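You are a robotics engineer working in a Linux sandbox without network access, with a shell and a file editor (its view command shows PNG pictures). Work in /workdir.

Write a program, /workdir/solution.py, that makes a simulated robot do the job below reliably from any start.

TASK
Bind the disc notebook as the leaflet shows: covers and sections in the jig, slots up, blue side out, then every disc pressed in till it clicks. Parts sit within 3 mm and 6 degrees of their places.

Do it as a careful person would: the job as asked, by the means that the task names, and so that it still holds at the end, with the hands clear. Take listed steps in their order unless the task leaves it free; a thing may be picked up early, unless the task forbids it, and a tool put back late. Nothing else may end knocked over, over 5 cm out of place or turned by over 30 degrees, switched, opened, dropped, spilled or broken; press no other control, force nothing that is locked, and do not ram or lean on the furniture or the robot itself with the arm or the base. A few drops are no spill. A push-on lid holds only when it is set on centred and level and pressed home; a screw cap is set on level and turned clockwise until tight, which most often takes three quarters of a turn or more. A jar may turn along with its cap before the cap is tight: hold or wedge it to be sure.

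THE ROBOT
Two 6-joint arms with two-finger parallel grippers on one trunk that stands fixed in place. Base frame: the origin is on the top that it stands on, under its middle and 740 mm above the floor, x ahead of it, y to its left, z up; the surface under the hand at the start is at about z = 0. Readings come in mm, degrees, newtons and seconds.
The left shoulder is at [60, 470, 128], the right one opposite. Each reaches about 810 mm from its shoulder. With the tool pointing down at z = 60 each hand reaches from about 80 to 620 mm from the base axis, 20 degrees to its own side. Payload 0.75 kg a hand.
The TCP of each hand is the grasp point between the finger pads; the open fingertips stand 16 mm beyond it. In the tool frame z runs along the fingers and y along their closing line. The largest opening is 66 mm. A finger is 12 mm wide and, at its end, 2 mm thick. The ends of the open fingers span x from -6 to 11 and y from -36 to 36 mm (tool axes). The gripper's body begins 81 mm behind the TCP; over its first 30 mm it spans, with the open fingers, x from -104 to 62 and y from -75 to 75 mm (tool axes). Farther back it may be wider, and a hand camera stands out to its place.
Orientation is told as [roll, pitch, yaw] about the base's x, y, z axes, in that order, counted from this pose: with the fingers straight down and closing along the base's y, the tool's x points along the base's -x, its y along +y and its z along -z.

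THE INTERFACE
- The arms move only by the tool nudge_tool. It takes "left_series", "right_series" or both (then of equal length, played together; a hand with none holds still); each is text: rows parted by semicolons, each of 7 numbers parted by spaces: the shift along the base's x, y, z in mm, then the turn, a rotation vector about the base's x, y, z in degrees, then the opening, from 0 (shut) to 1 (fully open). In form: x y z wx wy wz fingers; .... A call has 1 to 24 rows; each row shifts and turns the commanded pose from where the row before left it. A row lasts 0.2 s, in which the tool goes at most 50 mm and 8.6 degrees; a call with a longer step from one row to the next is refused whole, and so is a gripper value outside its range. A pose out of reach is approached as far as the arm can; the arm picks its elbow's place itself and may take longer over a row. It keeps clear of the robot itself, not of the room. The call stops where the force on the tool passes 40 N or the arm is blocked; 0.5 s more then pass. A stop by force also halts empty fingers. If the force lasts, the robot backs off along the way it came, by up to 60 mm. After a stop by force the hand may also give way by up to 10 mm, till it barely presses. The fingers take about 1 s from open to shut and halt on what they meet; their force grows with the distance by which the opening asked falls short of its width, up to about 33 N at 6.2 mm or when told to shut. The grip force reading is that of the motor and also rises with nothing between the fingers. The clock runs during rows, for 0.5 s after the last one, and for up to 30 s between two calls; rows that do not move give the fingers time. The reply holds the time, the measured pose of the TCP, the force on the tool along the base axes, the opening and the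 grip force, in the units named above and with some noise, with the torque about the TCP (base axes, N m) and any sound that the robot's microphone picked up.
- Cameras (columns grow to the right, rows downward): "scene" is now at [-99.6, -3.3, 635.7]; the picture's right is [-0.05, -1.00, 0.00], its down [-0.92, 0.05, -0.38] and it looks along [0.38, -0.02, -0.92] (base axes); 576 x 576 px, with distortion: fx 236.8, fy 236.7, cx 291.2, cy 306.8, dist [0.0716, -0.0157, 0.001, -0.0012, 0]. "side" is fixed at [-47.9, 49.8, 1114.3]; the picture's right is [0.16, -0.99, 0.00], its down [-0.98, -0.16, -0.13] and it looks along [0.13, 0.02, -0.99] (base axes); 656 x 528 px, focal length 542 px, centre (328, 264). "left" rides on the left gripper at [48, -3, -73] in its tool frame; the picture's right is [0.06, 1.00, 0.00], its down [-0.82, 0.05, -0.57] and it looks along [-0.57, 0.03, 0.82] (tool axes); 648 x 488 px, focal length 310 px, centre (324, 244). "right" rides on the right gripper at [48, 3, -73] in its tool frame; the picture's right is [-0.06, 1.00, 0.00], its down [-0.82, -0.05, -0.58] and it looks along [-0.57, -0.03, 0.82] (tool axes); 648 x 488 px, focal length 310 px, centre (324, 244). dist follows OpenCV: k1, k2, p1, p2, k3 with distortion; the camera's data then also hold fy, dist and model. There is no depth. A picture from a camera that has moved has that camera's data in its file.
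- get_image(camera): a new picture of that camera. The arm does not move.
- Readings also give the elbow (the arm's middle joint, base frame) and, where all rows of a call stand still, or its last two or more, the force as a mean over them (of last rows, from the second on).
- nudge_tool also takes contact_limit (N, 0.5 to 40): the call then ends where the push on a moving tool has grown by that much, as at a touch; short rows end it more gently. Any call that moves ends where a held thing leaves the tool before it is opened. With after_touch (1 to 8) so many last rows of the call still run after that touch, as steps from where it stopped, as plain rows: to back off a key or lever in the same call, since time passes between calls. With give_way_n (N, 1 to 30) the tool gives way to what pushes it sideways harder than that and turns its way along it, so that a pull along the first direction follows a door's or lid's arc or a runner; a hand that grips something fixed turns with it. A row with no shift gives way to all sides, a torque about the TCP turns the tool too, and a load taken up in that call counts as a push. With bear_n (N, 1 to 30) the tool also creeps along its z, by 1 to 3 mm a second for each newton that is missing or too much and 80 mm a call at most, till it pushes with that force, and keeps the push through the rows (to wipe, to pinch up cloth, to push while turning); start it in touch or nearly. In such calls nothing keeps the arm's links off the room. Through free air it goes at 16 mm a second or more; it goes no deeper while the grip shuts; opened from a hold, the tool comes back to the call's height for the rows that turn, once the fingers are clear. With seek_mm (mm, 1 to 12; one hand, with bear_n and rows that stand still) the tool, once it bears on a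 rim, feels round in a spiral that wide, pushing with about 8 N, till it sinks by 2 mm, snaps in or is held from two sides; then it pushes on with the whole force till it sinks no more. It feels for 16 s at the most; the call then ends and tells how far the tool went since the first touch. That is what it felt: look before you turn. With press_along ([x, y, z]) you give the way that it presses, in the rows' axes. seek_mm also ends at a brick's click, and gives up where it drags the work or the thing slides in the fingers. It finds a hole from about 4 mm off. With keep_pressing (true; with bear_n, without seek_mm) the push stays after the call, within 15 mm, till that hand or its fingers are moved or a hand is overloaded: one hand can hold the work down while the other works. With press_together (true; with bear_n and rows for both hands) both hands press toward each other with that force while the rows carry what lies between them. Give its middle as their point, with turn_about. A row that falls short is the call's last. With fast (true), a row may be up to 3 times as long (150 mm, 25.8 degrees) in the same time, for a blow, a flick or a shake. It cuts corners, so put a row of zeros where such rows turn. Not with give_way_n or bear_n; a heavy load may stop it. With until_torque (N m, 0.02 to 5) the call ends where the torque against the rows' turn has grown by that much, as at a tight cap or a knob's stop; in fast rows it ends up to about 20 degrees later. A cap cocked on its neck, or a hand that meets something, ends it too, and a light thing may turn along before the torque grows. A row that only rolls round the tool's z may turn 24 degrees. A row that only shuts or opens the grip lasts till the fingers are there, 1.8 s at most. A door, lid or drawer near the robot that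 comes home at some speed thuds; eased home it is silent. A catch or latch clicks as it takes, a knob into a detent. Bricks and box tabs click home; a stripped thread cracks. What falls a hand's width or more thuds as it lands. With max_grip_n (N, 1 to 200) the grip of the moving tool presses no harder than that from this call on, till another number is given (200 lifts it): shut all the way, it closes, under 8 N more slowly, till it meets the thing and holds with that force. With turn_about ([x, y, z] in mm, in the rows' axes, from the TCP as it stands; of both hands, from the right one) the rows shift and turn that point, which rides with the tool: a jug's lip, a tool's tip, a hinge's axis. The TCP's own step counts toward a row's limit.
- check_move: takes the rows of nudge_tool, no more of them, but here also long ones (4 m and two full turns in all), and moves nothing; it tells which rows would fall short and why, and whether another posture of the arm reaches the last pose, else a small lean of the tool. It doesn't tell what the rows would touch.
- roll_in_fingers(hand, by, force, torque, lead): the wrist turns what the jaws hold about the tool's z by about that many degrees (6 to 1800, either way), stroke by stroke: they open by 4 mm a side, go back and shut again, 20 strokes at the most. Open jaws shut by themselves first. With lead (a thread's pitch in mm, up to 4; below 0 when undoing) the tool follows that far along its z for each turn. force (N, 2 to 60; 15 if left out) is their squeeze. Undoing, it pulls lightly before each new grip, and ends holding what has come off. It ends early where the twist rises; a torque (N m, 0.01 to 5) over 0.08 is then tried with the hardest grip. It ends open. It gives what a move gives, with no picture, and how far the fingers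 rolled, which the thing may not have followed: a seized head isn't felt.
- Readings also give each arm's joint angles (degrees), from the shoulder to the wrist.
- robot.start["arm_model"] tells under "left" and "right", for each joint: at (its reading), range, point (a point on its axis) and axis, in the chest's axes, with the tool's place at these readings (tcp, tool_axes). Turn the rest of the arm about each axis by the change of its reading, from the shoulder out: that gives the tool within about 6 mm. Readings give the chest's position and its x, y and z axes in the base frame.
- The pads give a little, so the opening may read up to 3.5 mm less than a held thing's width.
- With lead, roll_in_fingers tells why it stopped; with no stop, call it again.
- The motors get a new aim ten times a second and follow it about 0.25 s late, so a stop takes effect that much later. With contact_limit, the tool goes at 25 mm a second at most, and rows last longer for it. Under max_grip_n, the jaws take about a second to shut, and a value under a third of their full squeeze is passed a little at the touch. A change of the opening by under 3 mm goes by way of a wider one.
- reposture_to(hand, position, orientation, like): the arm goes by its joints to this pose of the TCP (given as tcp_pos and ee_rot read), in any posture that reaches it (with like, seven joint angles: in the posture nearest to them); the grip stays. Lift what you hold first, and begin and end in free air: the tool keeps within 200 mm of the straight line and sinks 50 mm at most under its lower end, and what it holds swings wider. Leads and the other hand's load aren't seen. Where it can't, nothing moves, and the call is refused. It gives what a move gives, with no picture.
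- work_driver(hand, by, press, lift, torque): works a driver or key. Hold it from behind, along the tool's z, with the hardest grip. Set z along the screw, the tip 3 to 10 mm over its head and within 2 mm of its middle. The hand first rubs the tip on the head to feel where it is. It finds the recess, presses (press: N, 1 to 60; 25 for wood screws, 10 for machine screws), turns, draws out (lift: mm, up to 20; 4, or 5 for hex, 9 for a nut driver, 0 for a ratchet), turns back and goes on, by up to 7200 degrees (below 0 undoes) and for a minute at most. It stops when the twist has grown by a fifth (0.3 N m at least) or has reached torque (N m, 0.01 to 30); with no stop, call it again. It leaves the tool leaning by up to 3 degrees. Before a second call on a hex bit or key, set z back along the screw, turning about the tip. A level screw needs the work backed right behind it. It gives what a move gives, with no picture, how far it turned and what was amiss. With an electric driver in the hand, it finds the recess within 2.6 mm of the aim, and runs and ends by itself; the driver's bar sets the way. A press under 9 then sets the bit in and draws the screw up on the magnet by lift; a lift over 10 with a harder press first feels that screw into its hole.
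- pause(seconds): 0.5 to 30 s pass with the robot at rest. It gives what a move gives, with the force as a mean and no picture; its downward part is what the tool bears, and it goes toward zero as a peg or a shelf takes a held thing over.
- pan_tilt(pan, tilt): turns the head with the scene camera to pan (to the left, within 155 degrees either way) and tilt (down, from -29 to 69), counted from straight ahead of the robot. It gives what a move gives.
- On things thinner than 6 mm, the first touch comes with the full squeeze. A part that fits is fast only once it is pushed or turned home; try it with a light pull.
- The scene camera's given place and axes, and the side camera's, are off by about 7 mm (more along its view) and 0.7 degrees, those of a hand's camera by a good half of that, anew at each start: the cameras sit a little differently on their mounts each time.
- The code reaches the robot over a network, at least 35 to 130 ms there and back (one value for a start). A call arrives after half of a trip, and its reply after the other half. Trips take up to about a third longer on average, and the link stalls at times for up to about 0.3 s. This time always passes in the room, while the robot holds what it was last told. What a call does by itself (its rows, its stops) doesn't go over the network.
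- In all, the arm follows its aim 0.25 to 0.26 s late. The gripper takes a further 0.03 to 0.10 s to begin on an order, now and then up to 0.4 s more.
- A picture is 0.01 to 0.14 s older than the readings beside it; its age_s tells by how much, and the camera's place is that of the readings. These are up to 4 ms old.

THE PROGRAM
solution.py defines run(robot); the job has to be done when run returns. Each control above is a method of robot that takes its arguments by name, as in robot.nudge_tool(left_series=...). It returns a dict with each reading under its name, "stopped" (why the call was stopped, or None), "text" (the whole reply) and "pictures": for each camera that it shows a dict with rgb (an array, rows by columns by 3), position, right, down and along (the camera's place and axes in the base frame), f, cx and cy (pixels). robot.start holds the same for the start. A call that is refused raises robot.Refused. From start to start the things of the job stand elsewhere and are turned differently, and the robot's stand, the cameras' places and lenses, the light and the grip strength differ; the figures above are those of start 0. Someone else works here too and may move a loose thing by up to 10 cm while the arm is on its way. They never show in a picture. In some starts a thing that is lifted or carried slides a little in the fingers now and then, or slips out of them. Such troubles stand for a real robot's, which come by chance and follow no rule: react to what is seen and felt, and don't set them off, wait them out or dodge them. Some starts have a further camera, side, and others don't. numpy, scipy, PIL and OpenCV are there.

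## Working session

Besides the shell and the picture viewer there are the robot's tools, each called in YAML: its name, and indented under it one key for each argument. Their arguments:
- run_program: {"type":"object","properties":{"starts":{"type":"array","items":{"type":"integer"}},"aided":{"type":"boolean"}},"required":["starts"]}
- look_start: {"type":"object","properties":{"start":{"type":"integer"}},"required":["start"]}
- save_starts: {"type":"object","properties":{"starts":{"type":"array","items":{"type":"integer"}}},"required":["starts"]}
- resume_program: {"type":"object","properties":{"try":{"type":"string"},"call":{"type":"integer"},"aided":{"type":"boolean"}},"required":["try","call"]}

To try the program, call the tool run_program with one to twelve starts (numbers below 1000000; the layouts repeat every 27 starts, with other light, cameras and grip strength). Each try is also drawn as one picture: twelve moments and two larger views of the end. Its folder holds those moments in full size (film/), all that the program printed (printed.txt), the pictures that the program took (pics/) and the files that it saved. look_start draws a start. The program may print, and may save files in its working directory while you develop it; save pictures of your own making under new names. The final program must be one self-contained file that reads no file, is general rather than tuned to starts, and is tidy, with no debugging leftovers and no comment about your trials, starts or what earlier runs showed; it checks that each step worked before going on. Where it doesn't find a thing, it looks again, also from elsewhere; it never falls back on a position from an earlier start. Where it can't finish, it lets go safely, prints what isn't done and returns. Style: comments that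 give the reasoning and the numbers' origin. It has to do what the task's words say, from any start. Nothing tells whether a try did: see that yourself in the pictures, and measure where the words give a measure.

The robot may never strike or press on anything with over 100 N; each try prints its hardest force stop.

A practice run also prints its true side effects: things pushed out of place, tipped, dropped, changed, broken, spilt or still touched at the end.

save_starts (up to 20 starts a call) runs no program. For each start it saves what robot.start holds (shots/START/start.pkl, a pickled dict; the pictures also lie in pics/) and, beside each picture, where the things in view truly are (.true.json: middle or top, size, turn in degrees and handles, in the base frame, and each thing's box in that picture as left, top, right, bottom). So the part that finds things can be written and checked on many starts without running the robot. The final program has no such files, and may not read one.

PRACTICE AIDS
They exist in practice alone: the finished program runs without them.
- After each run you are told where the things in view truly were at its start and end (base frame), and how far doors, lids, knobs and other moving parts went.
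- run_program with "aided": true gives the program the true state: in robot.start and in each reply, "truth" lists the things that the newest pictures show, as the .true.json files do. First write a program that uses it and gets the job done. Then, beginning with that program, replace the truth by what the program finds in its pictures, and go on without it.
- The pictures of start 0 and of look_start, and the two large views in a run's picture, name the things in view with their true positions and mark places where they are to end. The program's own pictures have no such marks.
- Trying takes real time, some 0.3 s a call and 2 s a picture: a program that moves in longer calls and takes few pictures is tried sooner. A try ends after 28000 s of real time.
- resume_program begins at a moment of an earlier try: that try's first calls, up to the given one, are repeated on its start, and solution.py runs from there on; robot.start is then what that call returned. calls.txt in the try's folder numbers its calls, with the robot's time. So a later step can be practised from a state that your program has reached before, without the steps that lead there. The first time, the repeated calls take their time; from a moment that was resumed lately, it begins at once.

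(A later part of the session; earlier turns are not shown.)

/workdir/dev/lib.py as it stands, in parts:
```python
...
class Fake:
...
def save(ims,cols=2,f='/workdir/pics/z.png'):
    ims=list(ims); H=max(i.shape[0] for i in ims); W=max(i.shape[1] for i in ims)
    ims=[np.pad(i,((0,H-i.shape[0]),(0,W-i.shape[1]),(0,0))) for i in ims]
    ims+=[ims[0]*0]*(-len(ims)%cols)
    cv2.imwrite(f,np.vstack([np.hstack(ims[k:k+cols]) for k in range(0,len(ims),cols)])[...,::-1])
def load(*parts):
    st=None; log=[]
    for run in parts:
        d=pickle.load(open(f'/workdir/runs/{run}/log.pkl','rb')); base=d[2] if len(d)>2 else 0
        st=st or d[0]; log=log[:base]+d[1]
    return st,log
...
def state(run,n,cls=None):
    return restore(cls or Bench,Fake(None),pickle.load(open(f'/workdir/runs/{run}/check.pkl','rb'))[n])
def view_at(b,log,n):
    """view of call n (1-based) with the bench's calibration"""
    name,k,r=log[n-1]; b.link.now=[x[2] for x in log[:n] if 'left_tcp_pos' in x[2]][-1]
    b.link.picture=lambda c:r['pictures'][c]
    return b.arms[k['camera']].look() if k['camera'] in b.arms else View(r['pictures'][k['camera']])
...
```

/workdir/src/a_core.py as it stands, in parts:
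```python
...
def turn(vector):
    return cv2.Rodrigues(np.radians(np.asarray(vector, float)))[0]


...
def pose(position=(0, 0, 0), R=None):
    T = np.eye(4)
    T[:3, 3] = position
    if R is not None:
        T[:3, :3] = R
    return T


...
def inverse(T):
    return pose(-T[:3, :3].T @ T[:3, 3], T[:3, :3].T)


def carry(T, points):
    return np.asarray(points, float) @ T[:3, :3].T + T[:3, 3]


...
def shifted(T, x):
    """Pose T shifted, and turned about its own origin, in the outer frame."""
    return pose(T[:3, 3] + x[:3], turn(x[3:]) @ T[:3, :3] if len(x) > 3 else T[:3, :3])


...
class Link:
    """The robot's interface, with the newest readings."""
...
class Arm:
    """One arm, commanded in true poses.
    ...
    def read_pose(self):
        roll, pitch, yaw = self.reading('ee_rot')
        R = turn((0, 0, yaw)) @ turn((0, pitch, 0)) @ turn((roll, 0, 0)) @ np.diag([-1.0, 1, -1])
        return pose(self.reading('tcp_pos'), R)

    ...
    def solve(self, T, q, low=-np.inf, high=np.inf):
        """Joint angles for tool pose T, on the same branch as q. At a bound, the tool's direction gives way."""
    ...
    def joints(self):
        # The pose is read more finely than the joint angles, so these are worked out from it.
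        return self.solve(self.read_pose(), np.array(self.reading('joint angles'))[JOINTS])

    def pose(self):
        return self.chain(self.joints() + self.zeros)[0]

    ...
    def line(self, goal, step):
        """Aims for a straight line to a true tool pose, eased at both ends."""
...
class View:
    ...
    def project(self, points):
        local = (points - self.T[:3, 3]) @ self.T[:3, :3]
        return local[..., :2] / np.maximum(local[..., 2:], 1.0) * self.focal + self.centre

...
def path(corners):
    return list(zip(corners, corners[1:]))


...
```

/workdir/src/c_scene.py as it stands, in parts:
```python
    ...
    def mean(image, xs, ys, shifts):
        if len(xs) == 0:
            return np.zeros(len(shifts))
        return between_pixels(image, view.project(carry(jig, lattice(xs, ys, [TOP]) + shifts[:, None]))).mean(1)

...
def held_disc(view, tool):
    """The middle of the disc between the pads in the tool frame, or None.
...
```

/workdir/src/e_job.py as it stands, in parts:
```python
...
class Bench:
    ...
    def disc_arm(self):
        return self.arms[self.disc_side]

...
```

View /workdir/pics/z.png

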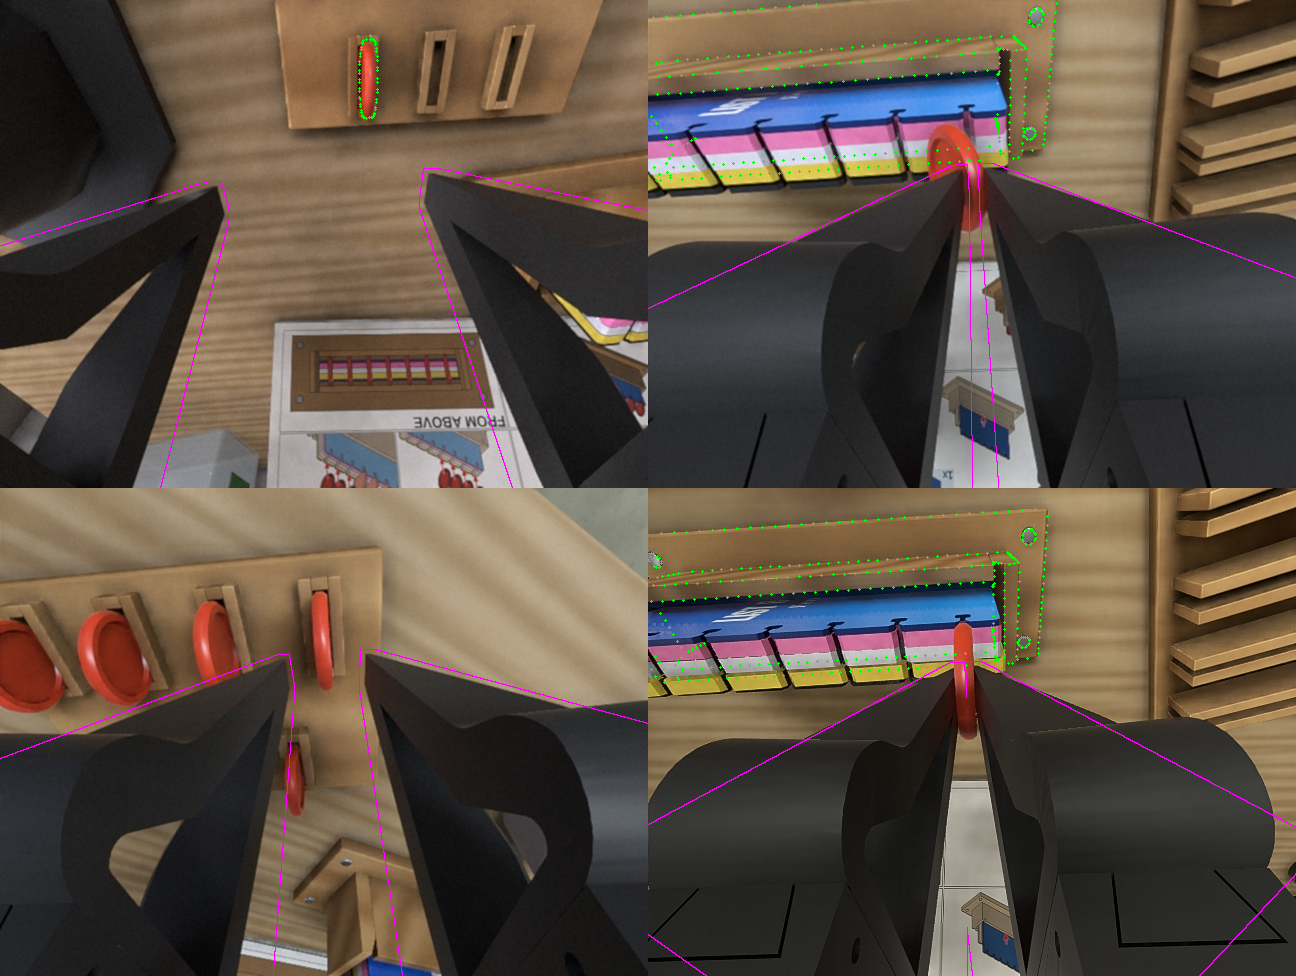

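```bash
cd /workdir && cat > /tmp/v.py <<'EOF'
exec(open('/workdir/dev/lib.py').read())
def show(run,cp,a,z,side):
    st,log=load(run); b=state(run,cp); arm=b.arms[side]
    for n in range(a,min(z,len(log))+1):
        name,k,r=log[n-1]
        if name=='nudge_tool':
            b.link.now=r; T=arm.pose(); 
            print(n,r['time_s'],'tcp',carry(inverse(b.jig),T[:3,3]),'z-axis',inverse(b.jig)[:3,:3]@T[:3,2],r[side+'_contact_force'],r[side+'_opening'],r[side+'_grip_force'],r.get('heard'),r['stopped'])
        elif name=='get_image':
            print(n,'pic',[ (t['centre'],t['tilt'],t['yaw']) for t in r.get('truth',[]) if 'binding' in t['name'] and t['centre'][2]>60])
show('020_start2',247,259,280,'right')
print()
show('020_start5',325,337,354,'right')
print()
show('020_start9',max(k for k in pickle.load(open('/workdir/runs/020_start9/check.pkl','rb'))),397,403,'right')
print()
show('020_start4',min(k for k in pickle.load(open('/workdir/runs/020_start4/check.pkl','rb'))),58,64,'left')
EOF
python3 /tmp/v.py; grep -h "held\|in hand" runs/020_start{9,12,1,3,22,14,7,13,20}/notes.txt | grep "held" | cut -c1-60 | awk '{printf "%s %s %s %s | ", $3,$4,$5,$6} END {print ""}'
```

```text
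259 479.8 tcp [-254.83   18.21   59.89] z-axis [-0.00 -0.01 -1.00] [-0.9, 0.4, 3.3] 23.8 0.1 None None
260 481.4 tcp [-255.53   18.42   46.02] z-axis [-0.00 -0.01 -1.00] [-0.2, 0.8, 2.8] 23.8 0.1 None None
261 483.1 tcp [-255.72   18.42   45.03] z-axis [ 0.00 -0.01 -1.00] [-1.1, 2.0, 2.5] 4.0 22.2 None None
262 486.2 tcp [-221.15   30.37   44.98] z-axis [-0.01 -0.01 -1.00] [1.8, -7.3, 2.3] 4.0 22.2 None None
263 489.4 tcp [-216.16   30.73  167.55] z-axis [ 0.01 -0.01 -1.00] [0.7, -0.3, -4.1] 4.0 22.3 None None
264 494.1 tcp [ 74.27  -6.08 143.82] z-axis [-0.02  0.00 -1.00] [-1.5, -15.4, 0.5] 4.0 22.5 None None
265 496.7 tcp [ 77.05  -1.72 145.18] z-axis [-0.00  0.01 -1.00] [1.6, 16.1, 2.6] 4.0 22.0 None None
266 499.2 tcp [ 75.58  -2.64 153.48] z-axis [ 0.00 -0.00 -1.00] [2.5, 16.7, 2.3] 4.0 21.8 None None
267 pic [([155.0, 76.0, 140.0], 4, -90.0)]
268 502.1 tcp [ 75.11  -6.25 143.79] z-axis [-0.00 -0.00 -1.00] [0.3, 4.1, -1.7] 4.0 21.8 None None
269 504.5 tcp [ 76.22  -5.18 141.33] z-axis [-0.01 -0.00 -1.00] [1.5, 4.1, -2.4] 4.0 21.7 None None
270 507.1 tcp [ 77.03  -5.76 142.31] z-axis [ 0.00  0.00 -1.00] [2.7, 17.0, 3.2] 4.0 22.4 None None
271 509.5 tcp [ 76.01  -6.84 143.25] z-axis [ 0.00 -0.00 -1.00] [2.7, 17.7, 3.6] 4.0 22.4 None None
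272 511.9 tcp [ 76.22  -6.46 142.39] z-axis [-0.00 -0.00 -1.00] [2.8, 17.9, 2.4] 4.0 22.1 None None
273 515.0 tcp [ 75.92  -6.46 133.41] z-axis [ 0.02 -0.00 -1.00] [0.9, 10.7, 9.1] 4.0 22.7 None None
274 516.9 tcp [ 75.67  -6.54 133.12] z-axis [ 0.03 -0.00 -1.00] [1.2, 6.8, 12.5] 4.0 22.1 None None
275 519.5 tcp [ 74.33  -6.44 148.06] z-axis [ 0.00  0.00 -1.00] [-2.1, -10.9, -2.7] 4.0 22.1 None None
276 522.0 tcp [ 71.94  -4.29 143.06] z-axis [-0.03  0.00 -1.00] [1.3, 14.5, 6.8] 4.0 21.8 None None
277 524.5 tcp [ 72.26  -6.37 143.56] z-axis [-0.02  0.00 -1.00] [-0.8, -5.4, -2.5] 4.0 21.5 None None
278 526.9 tcp [ 74.64  -4.89 137.58] z-axis [-0.03  0.01 -1.00] [2.1, 15.1, 3.3] 4.0 21.8 None None

337 677.9 tcp [-212.47  176.05   60.27] z-axis [-0.00  0.00 -1.00] [1.0, 1.7, 2.5] 23.7 0.1 None None
338 679.6 tcp [-212.94  176.22   46.74] z-axis [-0.00 -0.00 -1.00] [-0.4, 0.7, 2.8] 23.7 0.0 None None
339 681.0 tcp [-213.16  176.22   46.32] z-axis [-0.00 -0.00 -1.00] [1.0, 1.3, 5.1] 3.9 20.9 None None
340 684.2 tcp [-211.66  178.01  169.98] z-axis [ 0.00  0.00 -1.00] [0.5, -0.4, -4.9] 3.9 20.8 None None
341 689.7 tcp [ 71.95 -10.90 147.04] z-axis [-0.02 -0.07 -1.00] [-1.3, -17.3, 3.0] 9.0 20.9 None None
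342 690.5 tcp [ 72.06 -10.90 146.74] z-axis [-0.02 -0.07 -1.00] [-3.1, -18.1, 2.9] 9.0 21.4 None None
343 692.9 tcp [ 77.23  -3.65 151.27] z-axis [ 0.00 -0.07 -1.00] [3.6, 14.8, 6.8] 7.2 20.9 None None
344 695.3 tcp [ 75.98  -1.72 153.35] z-axis [ 0.00 -0.07 -1.00] [3.6, 13.0, 7.1] 6.3 20.8 None None
345 pic [([158.0, 70.0, 128.0], 30, -94.0)]
346 697.9 tcp [ 76.52  -0.17 153.26] z-axis [ 0.01 -0.08 -1.00] [3.4, 11.9, 10.5] 6.3 21.2 None None
347 700.3 tcp [ 76.32   0.44 153.17] z-axis [ 0.01 -0.07 -1.00] [3.0, 11.1, 8.8] 6.3 21.5 None None
348 702.7 tcp [ 76.00   0.95 153.16] z-axis [ 0.01 -0.07 -1.00] [3.5, 11.7, 11.6] 6.3 21.0 None None
349 705.1 tcp [ 76.12   1.63 153.16] z-axis [ 0.01 -0.07 -1.00] [3.8, 10.2, 12.4] 6.0 20.6 None None
350 707.5 tcp [ 77.32   2.03 152.37] z-axis [ 0.01 -0.07 -1.00] [1.9, 2.0, 8.9] 6.3 20.9 None None
351 710.0 tcp [ 77.09   2.27 151.98] z-axis [ 0.02 -0.07 -1.00] [2.2, 12.4, 14.6] 6.3 21.5 None None
352 713.0 tcp [ 81.44   3.62 147.26] z-axis [ 0.07 -0.07 -0.99] [2.5, 9.7, 19.4] 6.9 21.3 None None
353 715.2 tcp [ 74.83   4.74 131.20] z-axis [-0.04 -0.06 -1.00] [1.5, 16.9, 4.3] 0.0 16.2 None stopped in row 8 (right hand): the held thing left the tool; the commanded pose is now the measured one

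397 752.6 tcp [-288.34   84.11   60.60] z-axis [ 0.00 -0.00 -1.00] [-0.6, 1.2, 3.1] 24.0 0.0 None None
398 754.2 tcp [-289.04   83.97   46.55] z-axis [ 0.00 -0.00 -1.00] [1.6, 1.2, 3.6] 24.0 0.1 None None
399 755.8 tcp [-289.34   84.07   46.05] z-axis [ 0.00 -0.00 -1.00] [-0.7, 1.0, 4.3] 4.0 22.0 None None
400 757.5 tcp [-279.33   84.13   46.14] z-axis [-0.01 -0.00 -1.00] [-0.1, -8.0, 2.8] 4.0 22.0 None None
401 760.7 tcp [-273.01   84.17  168.71] z-axis [ 0.00 -0.00 -1.00] [0.6, -1.0, -4.9] 4.0 21.9 None None
402 765.5 tcp [  1.04  -4.69 139.25] z-axis [-0.01  0.01 -1.00] [1.0, 1.0, 0.3] 0.0 17.5 None stopped in row 20 (right hand): the held thing left the tool; the commanded pose is now the measured one

58 pic []
59 82.4 tcp [219.49 128.74 132.04] z-axis [-0.27 -0.15 -0.95] [0.4, 0.3, 3.2] 36.1 0.1 None None
60 84.0 tcp [220.25 128.74 116.21] z-axis [-0.27 -0.15 -0.95] [0.9, -0.5, 3.2] 36.1 0.0 None None
61 85.5 tcp [220.55 128.64 115.80] z-axis [-0.27 -0.15 -0.95] [0.3, -0.8, 4.8] 1.9 22.3 None None
62 88.1 tcp [217.29 128.73 232.35] z-axis [-0.27 -0.16 -0.95] [0.0, 0.2, -4.2] 1.5 21.9 None None
63 89.9 tcp [216.71  52.97 221.24] z-axis [-0.28 -0.06 -0.96] [2.1, -4.9, 2.6] 0.0 17.2 None stopped in row 7 (left hand): the held thing left the tool; the commanded pose is now the measured one
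[ 1.25 0.00 16.10] | [ 4.87 0.00 15.14] | [ 2.44 0.00 17.31] | [ 2.01 0.00 16.17] | stopped in row 20 | [ 3.66 -0.00 13.54] | [ 5.04 -0.00 10.14] | [ 2.92 -0.00 12.84] | [ 4.81 -0.00 12.93] | [ 3.40 -0.00 14.33] | [ 3.06 -0.00 14.77] | [ 2.31 -0.00 14.69] | [ 3.15 -0.00 14.20] | [ 5.02 0.00 11.93] | [ 3.14 0.00 14.54] | [ 3.66 0.00 13.13] | [ 3.77 0.00 16.53] | [ 3.53 0.00 14.01] | [ 5.43 0.00 11.89] | [ 3.23 0.00 13.87] | [ 3.54 0.00 12.61] | [ 5.25 0.00 12.99] | [ 2.78 0.00 16.37] | [ 2.76 0.00 14.87] | [ 2.14 0.00 13.11] | [ 2.25 0.00 16.11] | [ 1.58 0.00 17.58] | [ 1.58 0.00 17.58] | [ 2.25 0.00 16.11] | [ 2.39 0.00 13.93] | [ 4.82 0.00 11.67] | [ 4.94 0.00 11.24] | [ 4.44 0.00 12.95] | [ 1.64 0.00 15.30] | [ 3.64 0.00 14.90] | [ 7.01 0.00 10.45] | [ 3.17 0.00 15.52] | [ 3.00 0.00 15.14] | [ 1.70 0.00 14.56] | [ 0.83 0.00 17.89] | [ 3.19 0.00 10.57] | [ 1.94 0.00 13.14] | [ 1.76 0.00 14.80] | [ 1.42 0.00 13.65] | [ 1.48 0.00 14.90] | [ 2.16 0.00 15.49] | [ 1.13 0.00 14.11] | [ 2.93 0.00 10.95] | [ 3.87 0.00 12.69] | [ 3.26 0.00 14.43] | 
```

```bash
cd /workdir && for s in 1 2 3 5 7 9 12 13 14 20 22; do echo -n "$s: "; grep "in hand" runs/020_start$s/notes.txt | sed 's/.*in hand \[//; s/\]//' | awk '{printf "(%.0f %.0f %.0f) ", $1,$3,$5} END {print ""}'; done; cat runs/020_start9/printed.txt | head -3; grep -c . runs/020_start4/calls.txt; tail -3 runs/020_start4/calls.txt | cut -c1-400
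```

```text
1: (-1 -1 -0) (-0 -0 -0) (-1 -2 -0) (-1 0 0) (-1 -1 0) (0 -0 -0) (-1 -4 -1) (-1 -0 0) (-1 -1 -0) (-0 0 -0) 
2: (-3 -3 0) (1 0 -0) (-2 -4 -0) (0 -0 0) (-3 -1 -0) (-0 0 0) (-3 -2 -0) (1 0 -0) (-2 -3 -0) (1 0 -0) 
3: (-2 -8 -0) (-1 0 -0) (-3 -3 -0) (0 0 -0) (-3 -2 -0) (-0 0 0) (-2 -5 -0) (-0 0 -0) (-2 -2 -0) (1 0 -0) 
5: (-1 1 0) (1 -0 -0) (-5 0 -0) (0 0 1) (-1 -0 -0) (-0 0 0) (-2 2 0) (0 -0 -0) (-4 12 -3) (-0 7 -2) 
7: (1 -5 0) (0 0 -0) (-2 -3 0) (-1 1 0) (-1 -4 0) (-1 0 0) (1 -3 0) (-1 0 0) (1 -3 0) (2 -0 -0) 
9: (1 -3 -0) (-1 -0 -0) (-3 -9 -0) (-1 0 -0) (0 -2 0) (-0 -0 -0) (-2 -9 -1) (0 0 0) (0 -2 -0) (2 0 0) 
12: (-3 -4 -0) (-1 -0 -0) (-1 -4 0) (-3 1 -0) (-2 -2 0) (-0 -0 -0) (-3 -4 -0) (0 -0 -0) (-3 -2 0) (1 0 -0) 
13: (-1 -0 0) (0 0 -0) (-3 -3 -0) (-0 0 0) (-1 -0 -0) (-0 -0 0) (-1 0 -0) (0 0 -0) (-3 -2 -0) (1 0 -0) 
14: (-3 -1 -0) (-1 0 0) (-3 -1 -0) (1 0 0) (-2 -0 0) (0 0 -0) (-3 -0 -0) (-0 0 0) (-3 0 -1) (1 1 1) 
20: (-3 -1 -0) (-0 -0 -0) (-1 -1 0) (-0 -0 0) (0 -0 -0) (-0 0 0) (-2 -2 -0) (0 -0 -0) (0 -2 -0) (0 0 -0) 
22: (3 -2 -0) (-1 0 0) (-1 -3 -0) (-1 -0 0) (-1 -2 0) (-1 -0 0) (-2 -3 -0) (-1 0 0) (0 -1 0) (0 1 0) 
[402] STOP stopped in row 20 (right hand): the held thing left the tool; the commanded pose is now the measured one
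Traceback (most recent call last):
  File "solution.py", line 1444, in press_disc
63
61 85.5 s nudge_tool
62 88.1 s nudge_tool
63 89.9 s nudge_tool
```

```bash
cd /workdir && cat > dev/aims.py <<'EOF'
exec(open('/workdir/dev/lib.py').read())
def aims(*runs):
    """per nudge call: (n, side, rows' aims as joints, measured joints before, after)"""
    st,log=load(*runs); link=Link(Fake(st)); arms={s:Arm(link,s) for s in('left','right')}
    cmd={s:arms[s].read_pose() for s in arms}; q={s:arms[s].joints() for s in arms}; out=[]
    for n,(name,k,r) in enumerate(log,1):
        if name!='nudge_tool' or 'refused' in r: continue
        for s,a in arms.items():
            if s+'_series' not in k: continue
            before=a.joints(); path=[]
            for row in k[s+'_series'].split(';'):
                cmd[s]=shifted(cmd[s],np.array(row.split(),float)[:6]); q[s]=a.solve(cmd[s],q[s]); path.append(q[s])
            link.now=r; m=a.joints()
            out.append((n,s,np.array(path),before,m,r))
            if r['stopped'] or 'out of reach' in r['text']: cmd[s]=a.read_pose(); q[s]=m
    return arms,out
EOF
cat > /tmp/v.py <<'EOF'
exec(open('/workdir/dev/aims.py').read())
for run,a,z in (('020_start2',259,278),('020_start5',339,345),('020_start9',399,402)):
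    arms,out=aims(run)
    for n,s,p,b,m,r in out:
        if a<=n<=z: print(n,'q',m.round(0),'lag',p[-1]-m,'last move',np.sign((p[-1]-p[-min(4,len(p))]).round(3)).astype(int))
EOF
python3 /tmp/v.py | sed 's/\.00 / /g'; grep -v "^  \|Trace" runs/020_start4/notes.txt | tail -8 | cut -c1-200
```

```text
259 q [ 73 -14 139  -2  53  84.00] lag [-0.85  2.19  0.03  0.93 -1.38 -1.04] last move [ 0  1  1  1 -1 -1]
260 q [ 74 -13 141  -2  50  84.00] lag [-0.92  2.35 -0.09  1.06 -1.43 -1.40] last move [ 0  1  1  1 -1 -1]
261 q [ 73 -12 141  -2  49  84.00] lag [-0.80  2.30 -0.28  0.92 -1.09 -1.21] last move [0 0 0 0 0 0]
262 q [ 78  -7 135  -2  50  89.00] lag [-0.36  2.28 -1.14  1.26 -1.07 -1.22] last move [ 1  1 -1  0  1  1]
263 q [ 79 -17 119  -2  76  89.00] lag [-0.55  0.53 -0.42  0.93 -0.81 -0.94] last move [ 0 -1 -1 -1  1  1]
264 q [ 81  48  31  -2 101  84.00] lag [-0.01  1.74 -2.71  0.88  0.68  0.24] last move [ 1  1 -1  1  1  1]
265 q [ 81  48  31  -1 100  85.00] lag [-0.45 -0.19 -2.32  0.72  1.16  0.10] last move [-1 -1  1  1 -1  1]
266 q [ 81  47  30  -2 101  85.00] lag [-0.48 -0.13 -2.35  0.77  1.34  0.12] last move [-1 -1  1  1 -1  1]
268 q [81 47 33 -2 99 85.00] lag [-0.46  0.15 -2.90  0.78  1.32 -0.12] last move [-1 -1  1  1 -1  1]
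269 q [81 47 32 -2 99 84.00] lag [-0.60 -0.25 -2.25  0.85  1.03  0.03] last move [-1 -1  1  1 -1  1]
270 q [81 47 32 -2 99 84.00] lag [-0.56 -0.36 -2.10  0.64  1.16  0.11] last move [-1 -1  1  1 -1  1]
271 q [81 47 33 -2 98 84.00] lag [-0.50  0.21 -3.09  0.74  1.81  0.16] last move [-1 -1  1  1 -1  1]
272 q [81 47 32 -2 99 84.00] lag [-0.53 -0.09 -2.65  0.78  1.56  0.18] last move [-1 -1  1  1 -1  1]
273 q [81 45 38 -2 94 85.00] lag [-0.52  1.03 -2.21  0.76  1.12 -0.05] last move [ 0 -1  1  0 -1 -1]
274 q [81 44 40 -2 92 85.00] lag [-0.48  1.83 -2.03  0.68  0.83 -0.06] last move [ 0 -1  1  0 -1 -1]
275 q [81 46 33 -2 99 85.00] lag [-0.45  2.67 -5.98  0.66  3.26 -0.15] last move [ 0  1 -1  1  1  1]
276 q [ 81  48  31  -2 101  84.00] lag [-0.62  1.35 -3.73  0.75  2.39  0.08] last move [-1 -1  1  1 -1  1]
277 q [ 81  48  31  -2 101  84.00] lag [-0.54  1.34 -3.53  0.72  1.97  0.25] last move [-1 -1  1  1 -1  1]
278 q [ 81  48  31  -2 100  85.00] lag [-0.65  0.58 -3.27  0.62  2.10 -0.14] last move [-1 -1  1  1 -1  1]
339 q [108  -4 132  -2  53  80.00] lag [-0.47  2 -0.17  0.77 -0.91 -1.15] last move [0 0 0 0 0 0]
340 q [108 -15 117  -1  79  80.00] lag [-0.55  0.64 -0.50  0.45 -0.59 -0.35] last move [ 0 -1 -1  0  1  1]
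341 q [ 81  48  31  -6 103  84.00] lag [ 0.34  2.43 -3.29  0.72  0.96 -0.21] last move [ 1  1 -1 -1  1 -1]
342 q [ 81  48  31  -6 103  84.00] lag [ 0.34  2.22 -2.95  0.74  0.74 -0.20] last move [0 0 0 0 0 0]
343 q [ 81  49  29  -5 103  84.00] lag [ 0.55 -0.16 -0.55  1.01 -0.03  0.17] last move [ 1 -1  1  1 -1  1]
344 q [ 81  48  30  -6 103  84.00] lag [ 0.52 -0.32 -0.21  1.10  0  0.08] last move [ 1 -1  1  1 -1  1]
399 q [ 72 -19 147  -1  53  99.00] lag [-0.30  2.60  0.23  1.09 -2.20 -0.45] last move [0 0 0 0 0 0]
400 q [ 73 -17 145  -2  53 100.00] lag [ 0.13  2.73 -0.72  1.36 -2.61 -0.73] last move [ 1  1 -1 -1 -1  1]
401 q [ 73 -27 127  -1  81 100.00] lag [-0.16  0.57  0.22  0.97 -1.91 -0.50] last move [ 1 -1 -1 -1  1  1]
402 q [72 30 64 -1 88 67.00] lag [ 0.27  0.92 -1.50  0.54  0.08  0.51] last move [ 1  1 -1  0  1  1]
[49] front 1.0 1.0
[51] post [ 3.89 -2.15 -2.97 -0.20 -0.32  0.22] 0.84
[55] rack [120.59 190.35 110.25] 121.84 0.68
[55] black [ 0.80  1.44  6.00 -0.82 -0.46 -0.36] 0.67 0.55
[58] last look [-0.45 -0.27  0.20 -0.63  1.01  0.32] 0.86 0.83
[61] taken [ 0.01  1.81 -0.26 -0.31  0.26 -0.40] 1.9
[63] STOP stopped in row 7 (left hand): the held thing left the tool; the commanded pose is now the measured one
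<run_path>.Slipped
```

View /workdir/runs/020_start4/film.png

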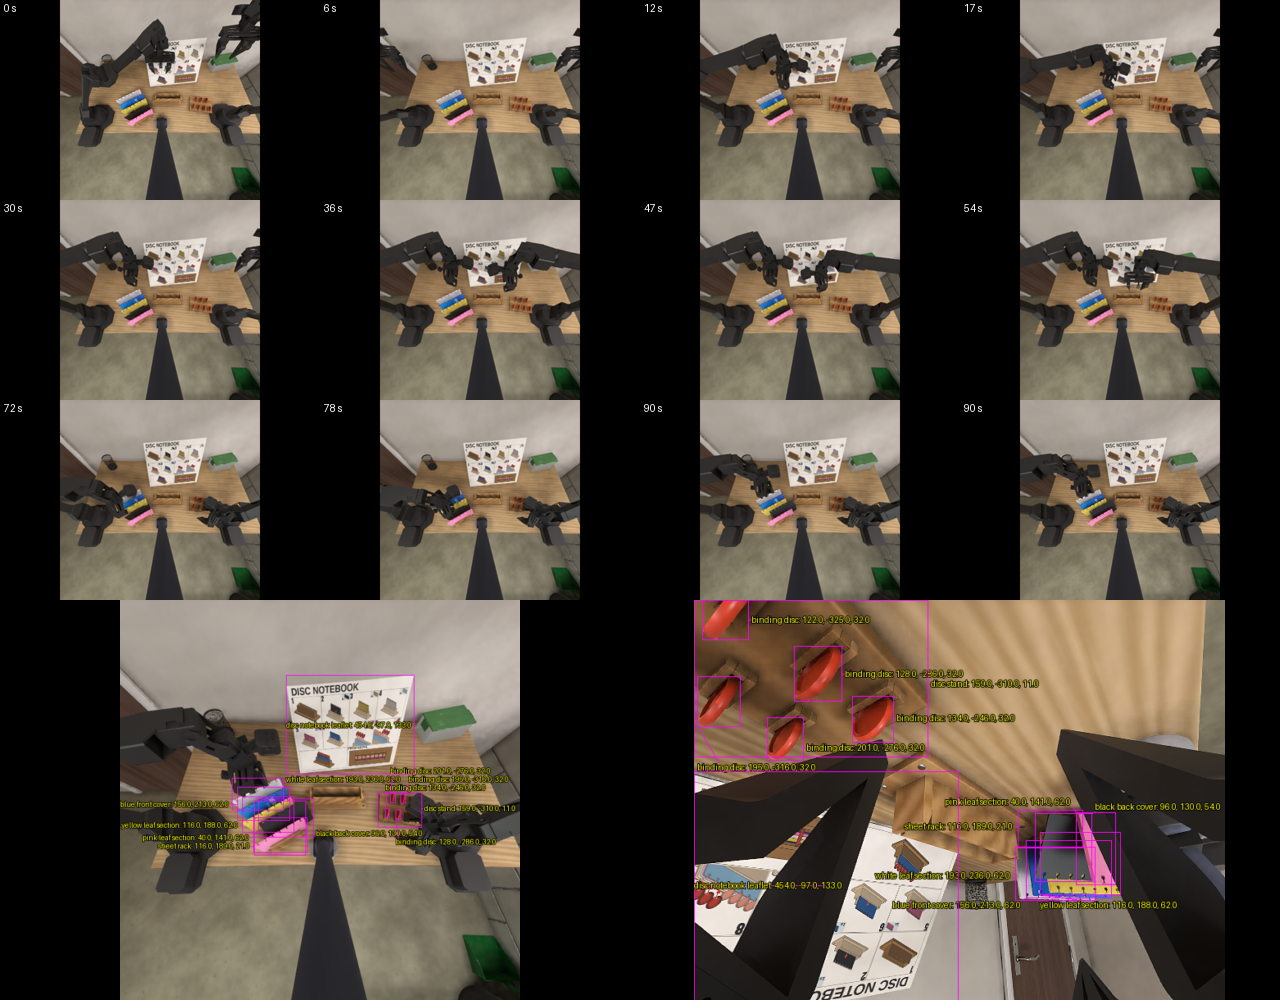

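```bash
cd /workdir && cat > dev/t_lag.py <<'EOF'
exec(open('/workdir/dev/aims.py').read())
D={}
for s in (1,2,3,5,7,9,12,13,14,20,22):
    arms,out=aims(f'020_start{s}')
    for side,a in arms.items():
        rows=[]
        for n,sd,p,b,m,r in out:
            if sd!=side: continue
            # joint points at the measured posture
            T=np.eye(4); pts=[]; axs=[]
            for axis,point,angle in zip(a.axes,a.points,m-a.at):
                pts.append(carry(T,point)); axs.append(T[:3,:3]@axis); R=turn(axis*angle); T=T@pose(point-R@point,R)
            rows.append(dict(n=n,path=p,before=b,m=m,pts=np.array(pts),axs=np.array(axs),T=T@a.tool_at,F=r[side+'_contact_force'],op=r[side+'_opening'],stop=r['stopped']))
        D[s,side]=rows
pickle.dump(D,open('/workdir/dev/lag.pkl','wb'))
print(arms['right'].points,arms['right'].axes,arms['right'].at)
EOF
time python3 dev/t_lag.py; cat > /tmp/p.py <<'EOF'
exec(open('/workdir/dev/lib.py').read())
D=pickle.load(open('/workdir/dev/lag.pkl','rb'))
def lever(r,j,p): return np.cross(r['axs'][j],p-r['pts'][j])[2]   # dz/dq
ims=[]
for key in ((2,'right'),(5,'right'),(2,'left'),(12,'left')):
  for j in (1,2,4):
    im=np.full((240,420,3),255,np.uint8)
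    for v in range(-4,5): cv2.line(im,(0,120-v*28),(420,120-v*28),(200,200,200) if v else (0,0,0))
    for r in D[key]:
        p=r['path'][:,j]; d=np.diff(p); nz=np.flatnonzero(np.abs(d)>1e-3)
        if not len(nz) or r['stop']: continue
        sg=np.sign(d[nz[-1]]); k=nz[-1]
        while k>0 and d[k-1]*sg>=-1e-3: k-=1
        run=abs(p[-1]-p[k])
        if run<4.5: continue
        x=abs(lever(r,j,r['pts'][4])) if j<4 else lever(r,j,r['T'][:3,3])*2+300
        cv2.circle(im,(int(x*0.68),int(120-28*(p[-1]-r['m'][j]))),2,(255,0,0) if sg>0 else (0,0,255),-1)
    cv2.putText(im,f'{key} j{j}',(5,15),0,0.5,(0,0,0)); im[:,-1]=0; im[-1]=0; ims.append(im)
save(ims,3)
EOF
python3 /tmp/p.py
```

```text
[[  60.09 -470.08   80.00]
 [  60.09 -470.08  128.00]
 [ 127.86 -387.55  414.60]
 [ 254.49 -233.30  428.60]
 [ 317.86 -156.27  435.60]
 [ 316.36 -158.07  330.80]] [[ 0.00  0.00  1.00]
 [-0.77  0.63  0.00]
 [-0.77  0.63  0.00]
 [ 0.63  0.77  0.07]
 [-0.77  0.63  0.00]
 [-0.01 -0.02 -1.00]] [50.58  9.22 76.78  0.01 95.28 50.30]
real	0m15.297s
user	0m14.922s
sys	0m0.482s
```

View /workdir/pics/z.png

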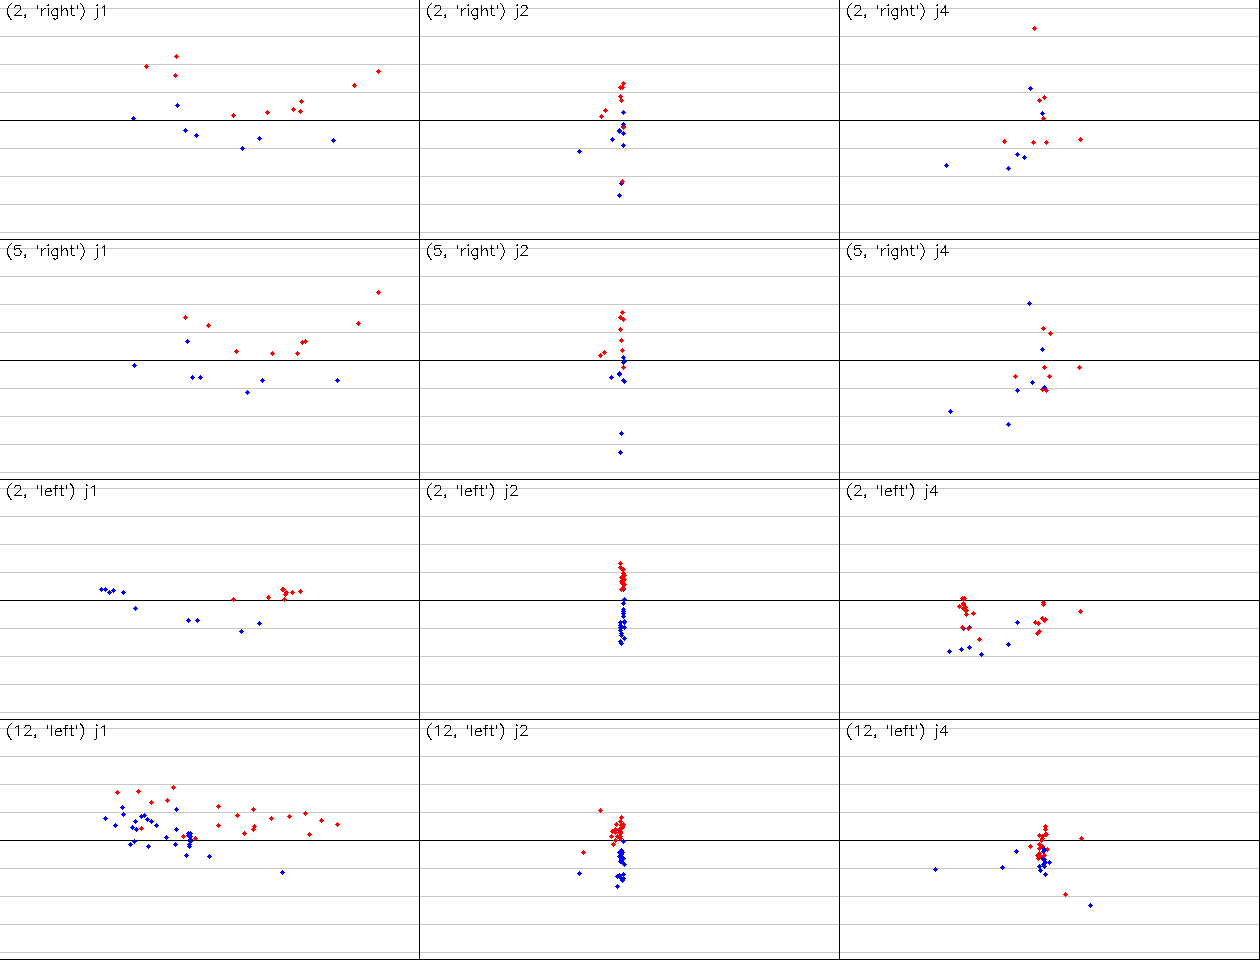

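```bash
cd /workdir && cat > /tmp/p.py <<'EOF'
exec(open('/workdir/dev/lib.py').read())
D=pickle.load(open('/workdir/dev/lag.pkl','rb'))
def lever(r,j,p): return np.cross(r['axs'][j],p-r['pts'][j])[2]
def data(key):
    X=[];Y=[];JJ=[];N=[]
    for r in D[key]:
        if r['stop']: continue
        T=r['T']; J=np.vstack([np.radians(np.cross(r['axs'],T[:3,3]-r['pts'])).T,r['axs'].T]); Ji=np.linalg.inv(J)
        for j in range(6):
            p=r['path'][:,j]; d=np.diff(p); nz=np.flatnonzero(np.abs(d)>1e-3)
            if not len(nz): continue
            sg=np.sign(d[nz[-1]]); k=nz[-1]
            while k>0 and d[k-1]*sg>=-1e-3: k-=1
            if abs(p[-1]-p[k])<3: continue
            e=np.eye(6)[j]
            grav=(lever(r,j,r['pts'][4])*0.6+lever(r,j,T[:3,3])*0.4)/300
            X.append(np.r_[Ji[j,:3],Ji[j,3:]@T[:3,:3],e*sg,e*grav,e]); Y.append(p[-1]-r['m'][j]); JJ.append(j); N.append(r['n'])
    return np.array(X),np.array(Y),np.array(JJ),np.array(N)
def fit(X,Y,cols,lam=1e-2):
    A=X[:,cols]; w=np.ones(len(Y))
    for _ in range(8):
        x=np.linalg.solve(A.T@(A*w[:,None])+lam*np.eye(len(cols)),A.T@(w*Y)); res=Y-A@x; w=1/(1+(res/0.4)**2)
    return x,res
for key in D:
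    X,Y,JJ,N=data(key)
    def rms(res): return np.array([np.sqrt(np.mean(res[JJ==j]**2)) for j in (0,1,2,4)])
    x0,r0=fit(X,Y,list(range(6,12))+list(range(18,24)))
    x1,r1=fit(X,Y,list(range(12)))
    x2,r2=fit(X,Y,list(range(12))+[13,14,16])
    print(key,len(Y),rms(r0),rms(r1),rms(r2),'off',x2[:6].round(1),'band',x2[6:12],'g',x2[12:])
EOF
python3 /tmp/p.py | sed 's/0\./\./g'
```

```text
(1, 'left') 184 [.43 .39 .50 .53] [.29 .57 .48 .38] [.25 .33 .39 .34] off [ .80  .10 -5.00 -.00  1.10 -.00] band [.33 .32 .61 .24 .17 .37] g [ .48  .69 -.35]
(1, 'right') 245 [.42 .43 .39 .28] [.30 .48 .54 .33] [.24 .27 .39 .30] off [ 1.40  .70 -3.40  .20  .60  .10] band [.30 .39 .47 .10 .15 .22] g [ .46  .70 -.73]
(2, 'left') 178 [.51 .42 .42 .40] [.33 .57 .37 .25] [.29 .29 .33 .21] off [ .50 -2.10 -5.30 -1.00  .40  .00] band [.30 .39 .63 .16 .24 .31] g [ .53  .38 -.97]
(2, 'right') 89 [.61 .71 1.55 1.35] [.21 .56 .85 .67] [.15 .25 .70 .56] off [ 1.40  1.80 -8.60  1.00  .60 -.10] band [.29 .52 .48 .13 .10 .22] g [ .64  .35 -.13]
(3, 'left') 176 [.32 .57 .40 .44] [.29 .69 .31 .39] [.24 .34 .30 .31] off [  1.30  -1.00 -1.00  -1.30   .80  -.10] band [.27 .44 .49 .13 .09 .25] g [.70 .22 2.55]
(3, 'right') 259 [.34 .54 .44 .51] [.20 .43 .37 .32] [.19 .26 .35 .29] off [-1.70  1.30 -6.30  .60  .50 -.00] band [.46 .36 .44 .37 .19 .31] g [ .45  .24 -1.76]
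(5, 'left') 241 [.47 .37 .43 .44] [.42 .64 .32 .54] [.41 .27 .25 .39] off [ .10 -1.20 -7.30 -.50  .80 -.10] band [.28 .45 .53 .15 .11 .36] g [.56 .62 2.19]
(5, 'right') 83 [.48 .71 .95 1.11] [.18 .57 .45 .52] [.16 .33 .45 .37] off [ .40  1.50 -8.40  1.10  .60  .00] band [.43 .51 .59 .20 .09 .24] g [.56 .38 .86]
(7, 'left') 181 [.32 .40 .39 .45] [.33 .50 .33 .31] [.25 .28 .29 .24] off [ .60 -2.00 -5.90 -1.00  .30  .10] band [.29 .46 .53 .10 .12 .30] g [.61 .21 3.08]
(7, 'right') 248 [.70 .60 .69 .69] [.26 .60 .37 .36] [.23 .29 .29 .27] off [ .30  1.60 -8.80  .90  .60  .10] band [.24 .40 .49 .27 .14 .32] g [ .54  .51 -.98]
(9, 'left') 195 [.48 .49 .60 .65] [.38 .63 .30 .32] [.29 .30 .24 .24] off [ .80 -1.30 -7.70 -1.20  .60 -.00] band [.34 .41 .66 .18 .21 .37] g [.54 .50 .35]
(9, 'right') 158 [.46 .82 .95 .91] [.28 .67 .33 .61] [.27 .35 .26 .48] off [ .20  1.10 -8.30  .90  .60  .00] band [.41 .35 .51 .10 .16 .33] g [ .56  .51 -3.14]
(12, 'left') 255 [.47 .57 .38 .45] [.31 .51 .34 .35] [.27 .26 .23 .29] off [ .20 -.60 -6.80 -.80  .70  .10] band [.33 .38 .49 .24 .18 .33] g [ .42  .71 -.40]
(12, 'right') 192 [.39 .42 1.10 1.05] [.22 .60 .72 .63] [.20 .27 .64 .59] off [ 1.30  3.30 -5.80  1.20  .20  .10] band [.33 .37 .72 .11 .33 .34] g [ .62  .27 -1.51]
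(13, 'left') 197 [.36 .60 .50 .55] [.26 .65 .68 .69] [.26 .43 .58 .57] off [-1.50  1.00 -8.30 -.60  .90 -.20] band [ .34  .30  .44  .33 -.09  .32] g [.40 .40 6.08]
(13, 'right') 247 [.79 .60 .77 .74] [.31 .58 .44 .44] [.31 .24 .34 .35] off [  .10   1.30 -1.30   1.10   .90  -.10] band [.31 .37 .57 .30 .14 .30] g [ .62  .42 -.61]
(14, 'left') 188 [.48 .39 .46 .67] [.47 .45 .46 .56] [.37 .28 .47 .45] off [ .30 -.50 -9.80 -1.00  .50  .00] band [.26 .37 .32 .16 .00 .11] g [.51 .26 6.69]
(14, 'right') 255 [1.05 .70 .56 .61] [.37 .79 .34 .32] [.34 .39 .28 .28] off [ 2.40  .40 -7.60  1.00  .90 -.00] band [.27 .44 .48 .16 .07 .36] g [.69 .57 .13]
(20, 'left') 180 [.37 .47 .36 .41] [.36 .64 .32 .34] [.33 .32 .30 .30] off [ .90 -.90 -5.70 -.50  .60 -.10] band [.35 .41 .62 .12 .11 .32] g [.56 .33 .62]
(20, 'right') 249 [.56 .58 .72 .74] [.22 .50 .25 .36] [.21 .21 .21 .31] off [-.10  1.10 -8.80  1.10  .60 -.10] band [.37 .40 .56 .29 .18 .27] g [.54 .33 1.02]
(22, 'left') 195 [.40 .51 .32 .47] [.24 .75 .54 .37] [.19 .43 .42 .23] off [ .50  1.00 -9.10 -1.00  .70 -.30] band [.35 .33 .46 .24 .10 .44] g [.51 .44 3.65]
(22, 'right') 245 [.60 .47 .45 .57] [.24 .42 .26 .47] [.24 .26 .20 .31] off [-.10 -1.10 -5.50  1.10  .70 -.10] band [.33 .27 .53 .15 .18 .30] g [.31 .61 2.03]
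```

```bash
cd /workdir && cat > dev/t_held.py <<'EOF'
exec(open('/workdir/dev/lib.py').read())
import re
S=[]
for s in (1,2,3,7,9,12,13,14,20,22):
    run=f'020_start{s}'; st,log=load(run); cps=pickle.load(open(f'/workdir/runs/{run}/check.pkl','rb'))
    b=state(run,max(cps))
    for line in open(f'/workdir/runs/{run}/notes.txt'):
        m=re.match(r'\[(\d+)\] held \[',line)
        if not m: continue
        n=int(m.group(1)); v=view_at(b,log,n); tool=b.disc_arm.pose(); tru=log[n-1][2]['truth']
        d=[t for t in tru if 'binding' in t['name'] and t['centre'][2]>125]; w=[t for t in tru if 'white' in t['name']]
        S.append(dict(s=s,n=n,view=v,tool=tool,disc=np.array(d[0]['centre']) if d else None,white=np.array(w[0]['centre']),jig=b.jig,front=b.front,pack=b.pack))
pickle.dump(S,open('/workdir/dev/held.pkl','wb')); print(len(S))
EOF
python3 dev/t_held.py; cat > /tmp/p.py <<'EOF'
exec(open('/workdir/dev/lib.py').read())
S=pickle.load(open('/workdir/dev/held.pkl','rb'))
R=[]
for x in S:
    c=held_disc(x['view'],x['tool']); x['c']=c
    R.append(c[2])
o=np.argsort(R); ims=[]
for k in list(o[:8])+list(o[-8:]):
    x=S[k]; v=x['view']; p=v.project(carry(x['tool'],x['c'])).astype(int)
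    im=cv2.resize(v.rgb,None,fx=4,fy=4,interpolation=cv2.INTER_CUBIC)
    eye=carry(inverse(x['tool']),v.T[:3,3])*(1,0,1); d=x['c']-eye; a=np.arctan2(d[0],d[2]); h=np.arcsin(18/np.linalg.norm(d))
    for e in (a-h,a+h):
        q=(v.project(carry(x['tool'],eye+90*np.array([np.sin(e),0,np.cos(e)])))+.5)*4
        cv2.line(im,(int(q[0])-36,int(q[1])),(int(q[0])-18,int(q[1])),(0,255,0),1); cv2.line(im,(int(q[0])+18,int(q[1])),(int(q[0])+36,int(q[1])),(0,255,0),1)
    im=im[(p[1]-72)*4:(p[1]+72)*4,(p[0]-20)*4:(p[0]+20)*4].copy(); cv2.putText(im,f"{x['s']} {x['c'][2]:.1f}",(2,14),0,0.5,(255,255,0)); ims.append(im)
save(ims,8)
EOF
python3 /tmp/p.py
```

```text
50
```

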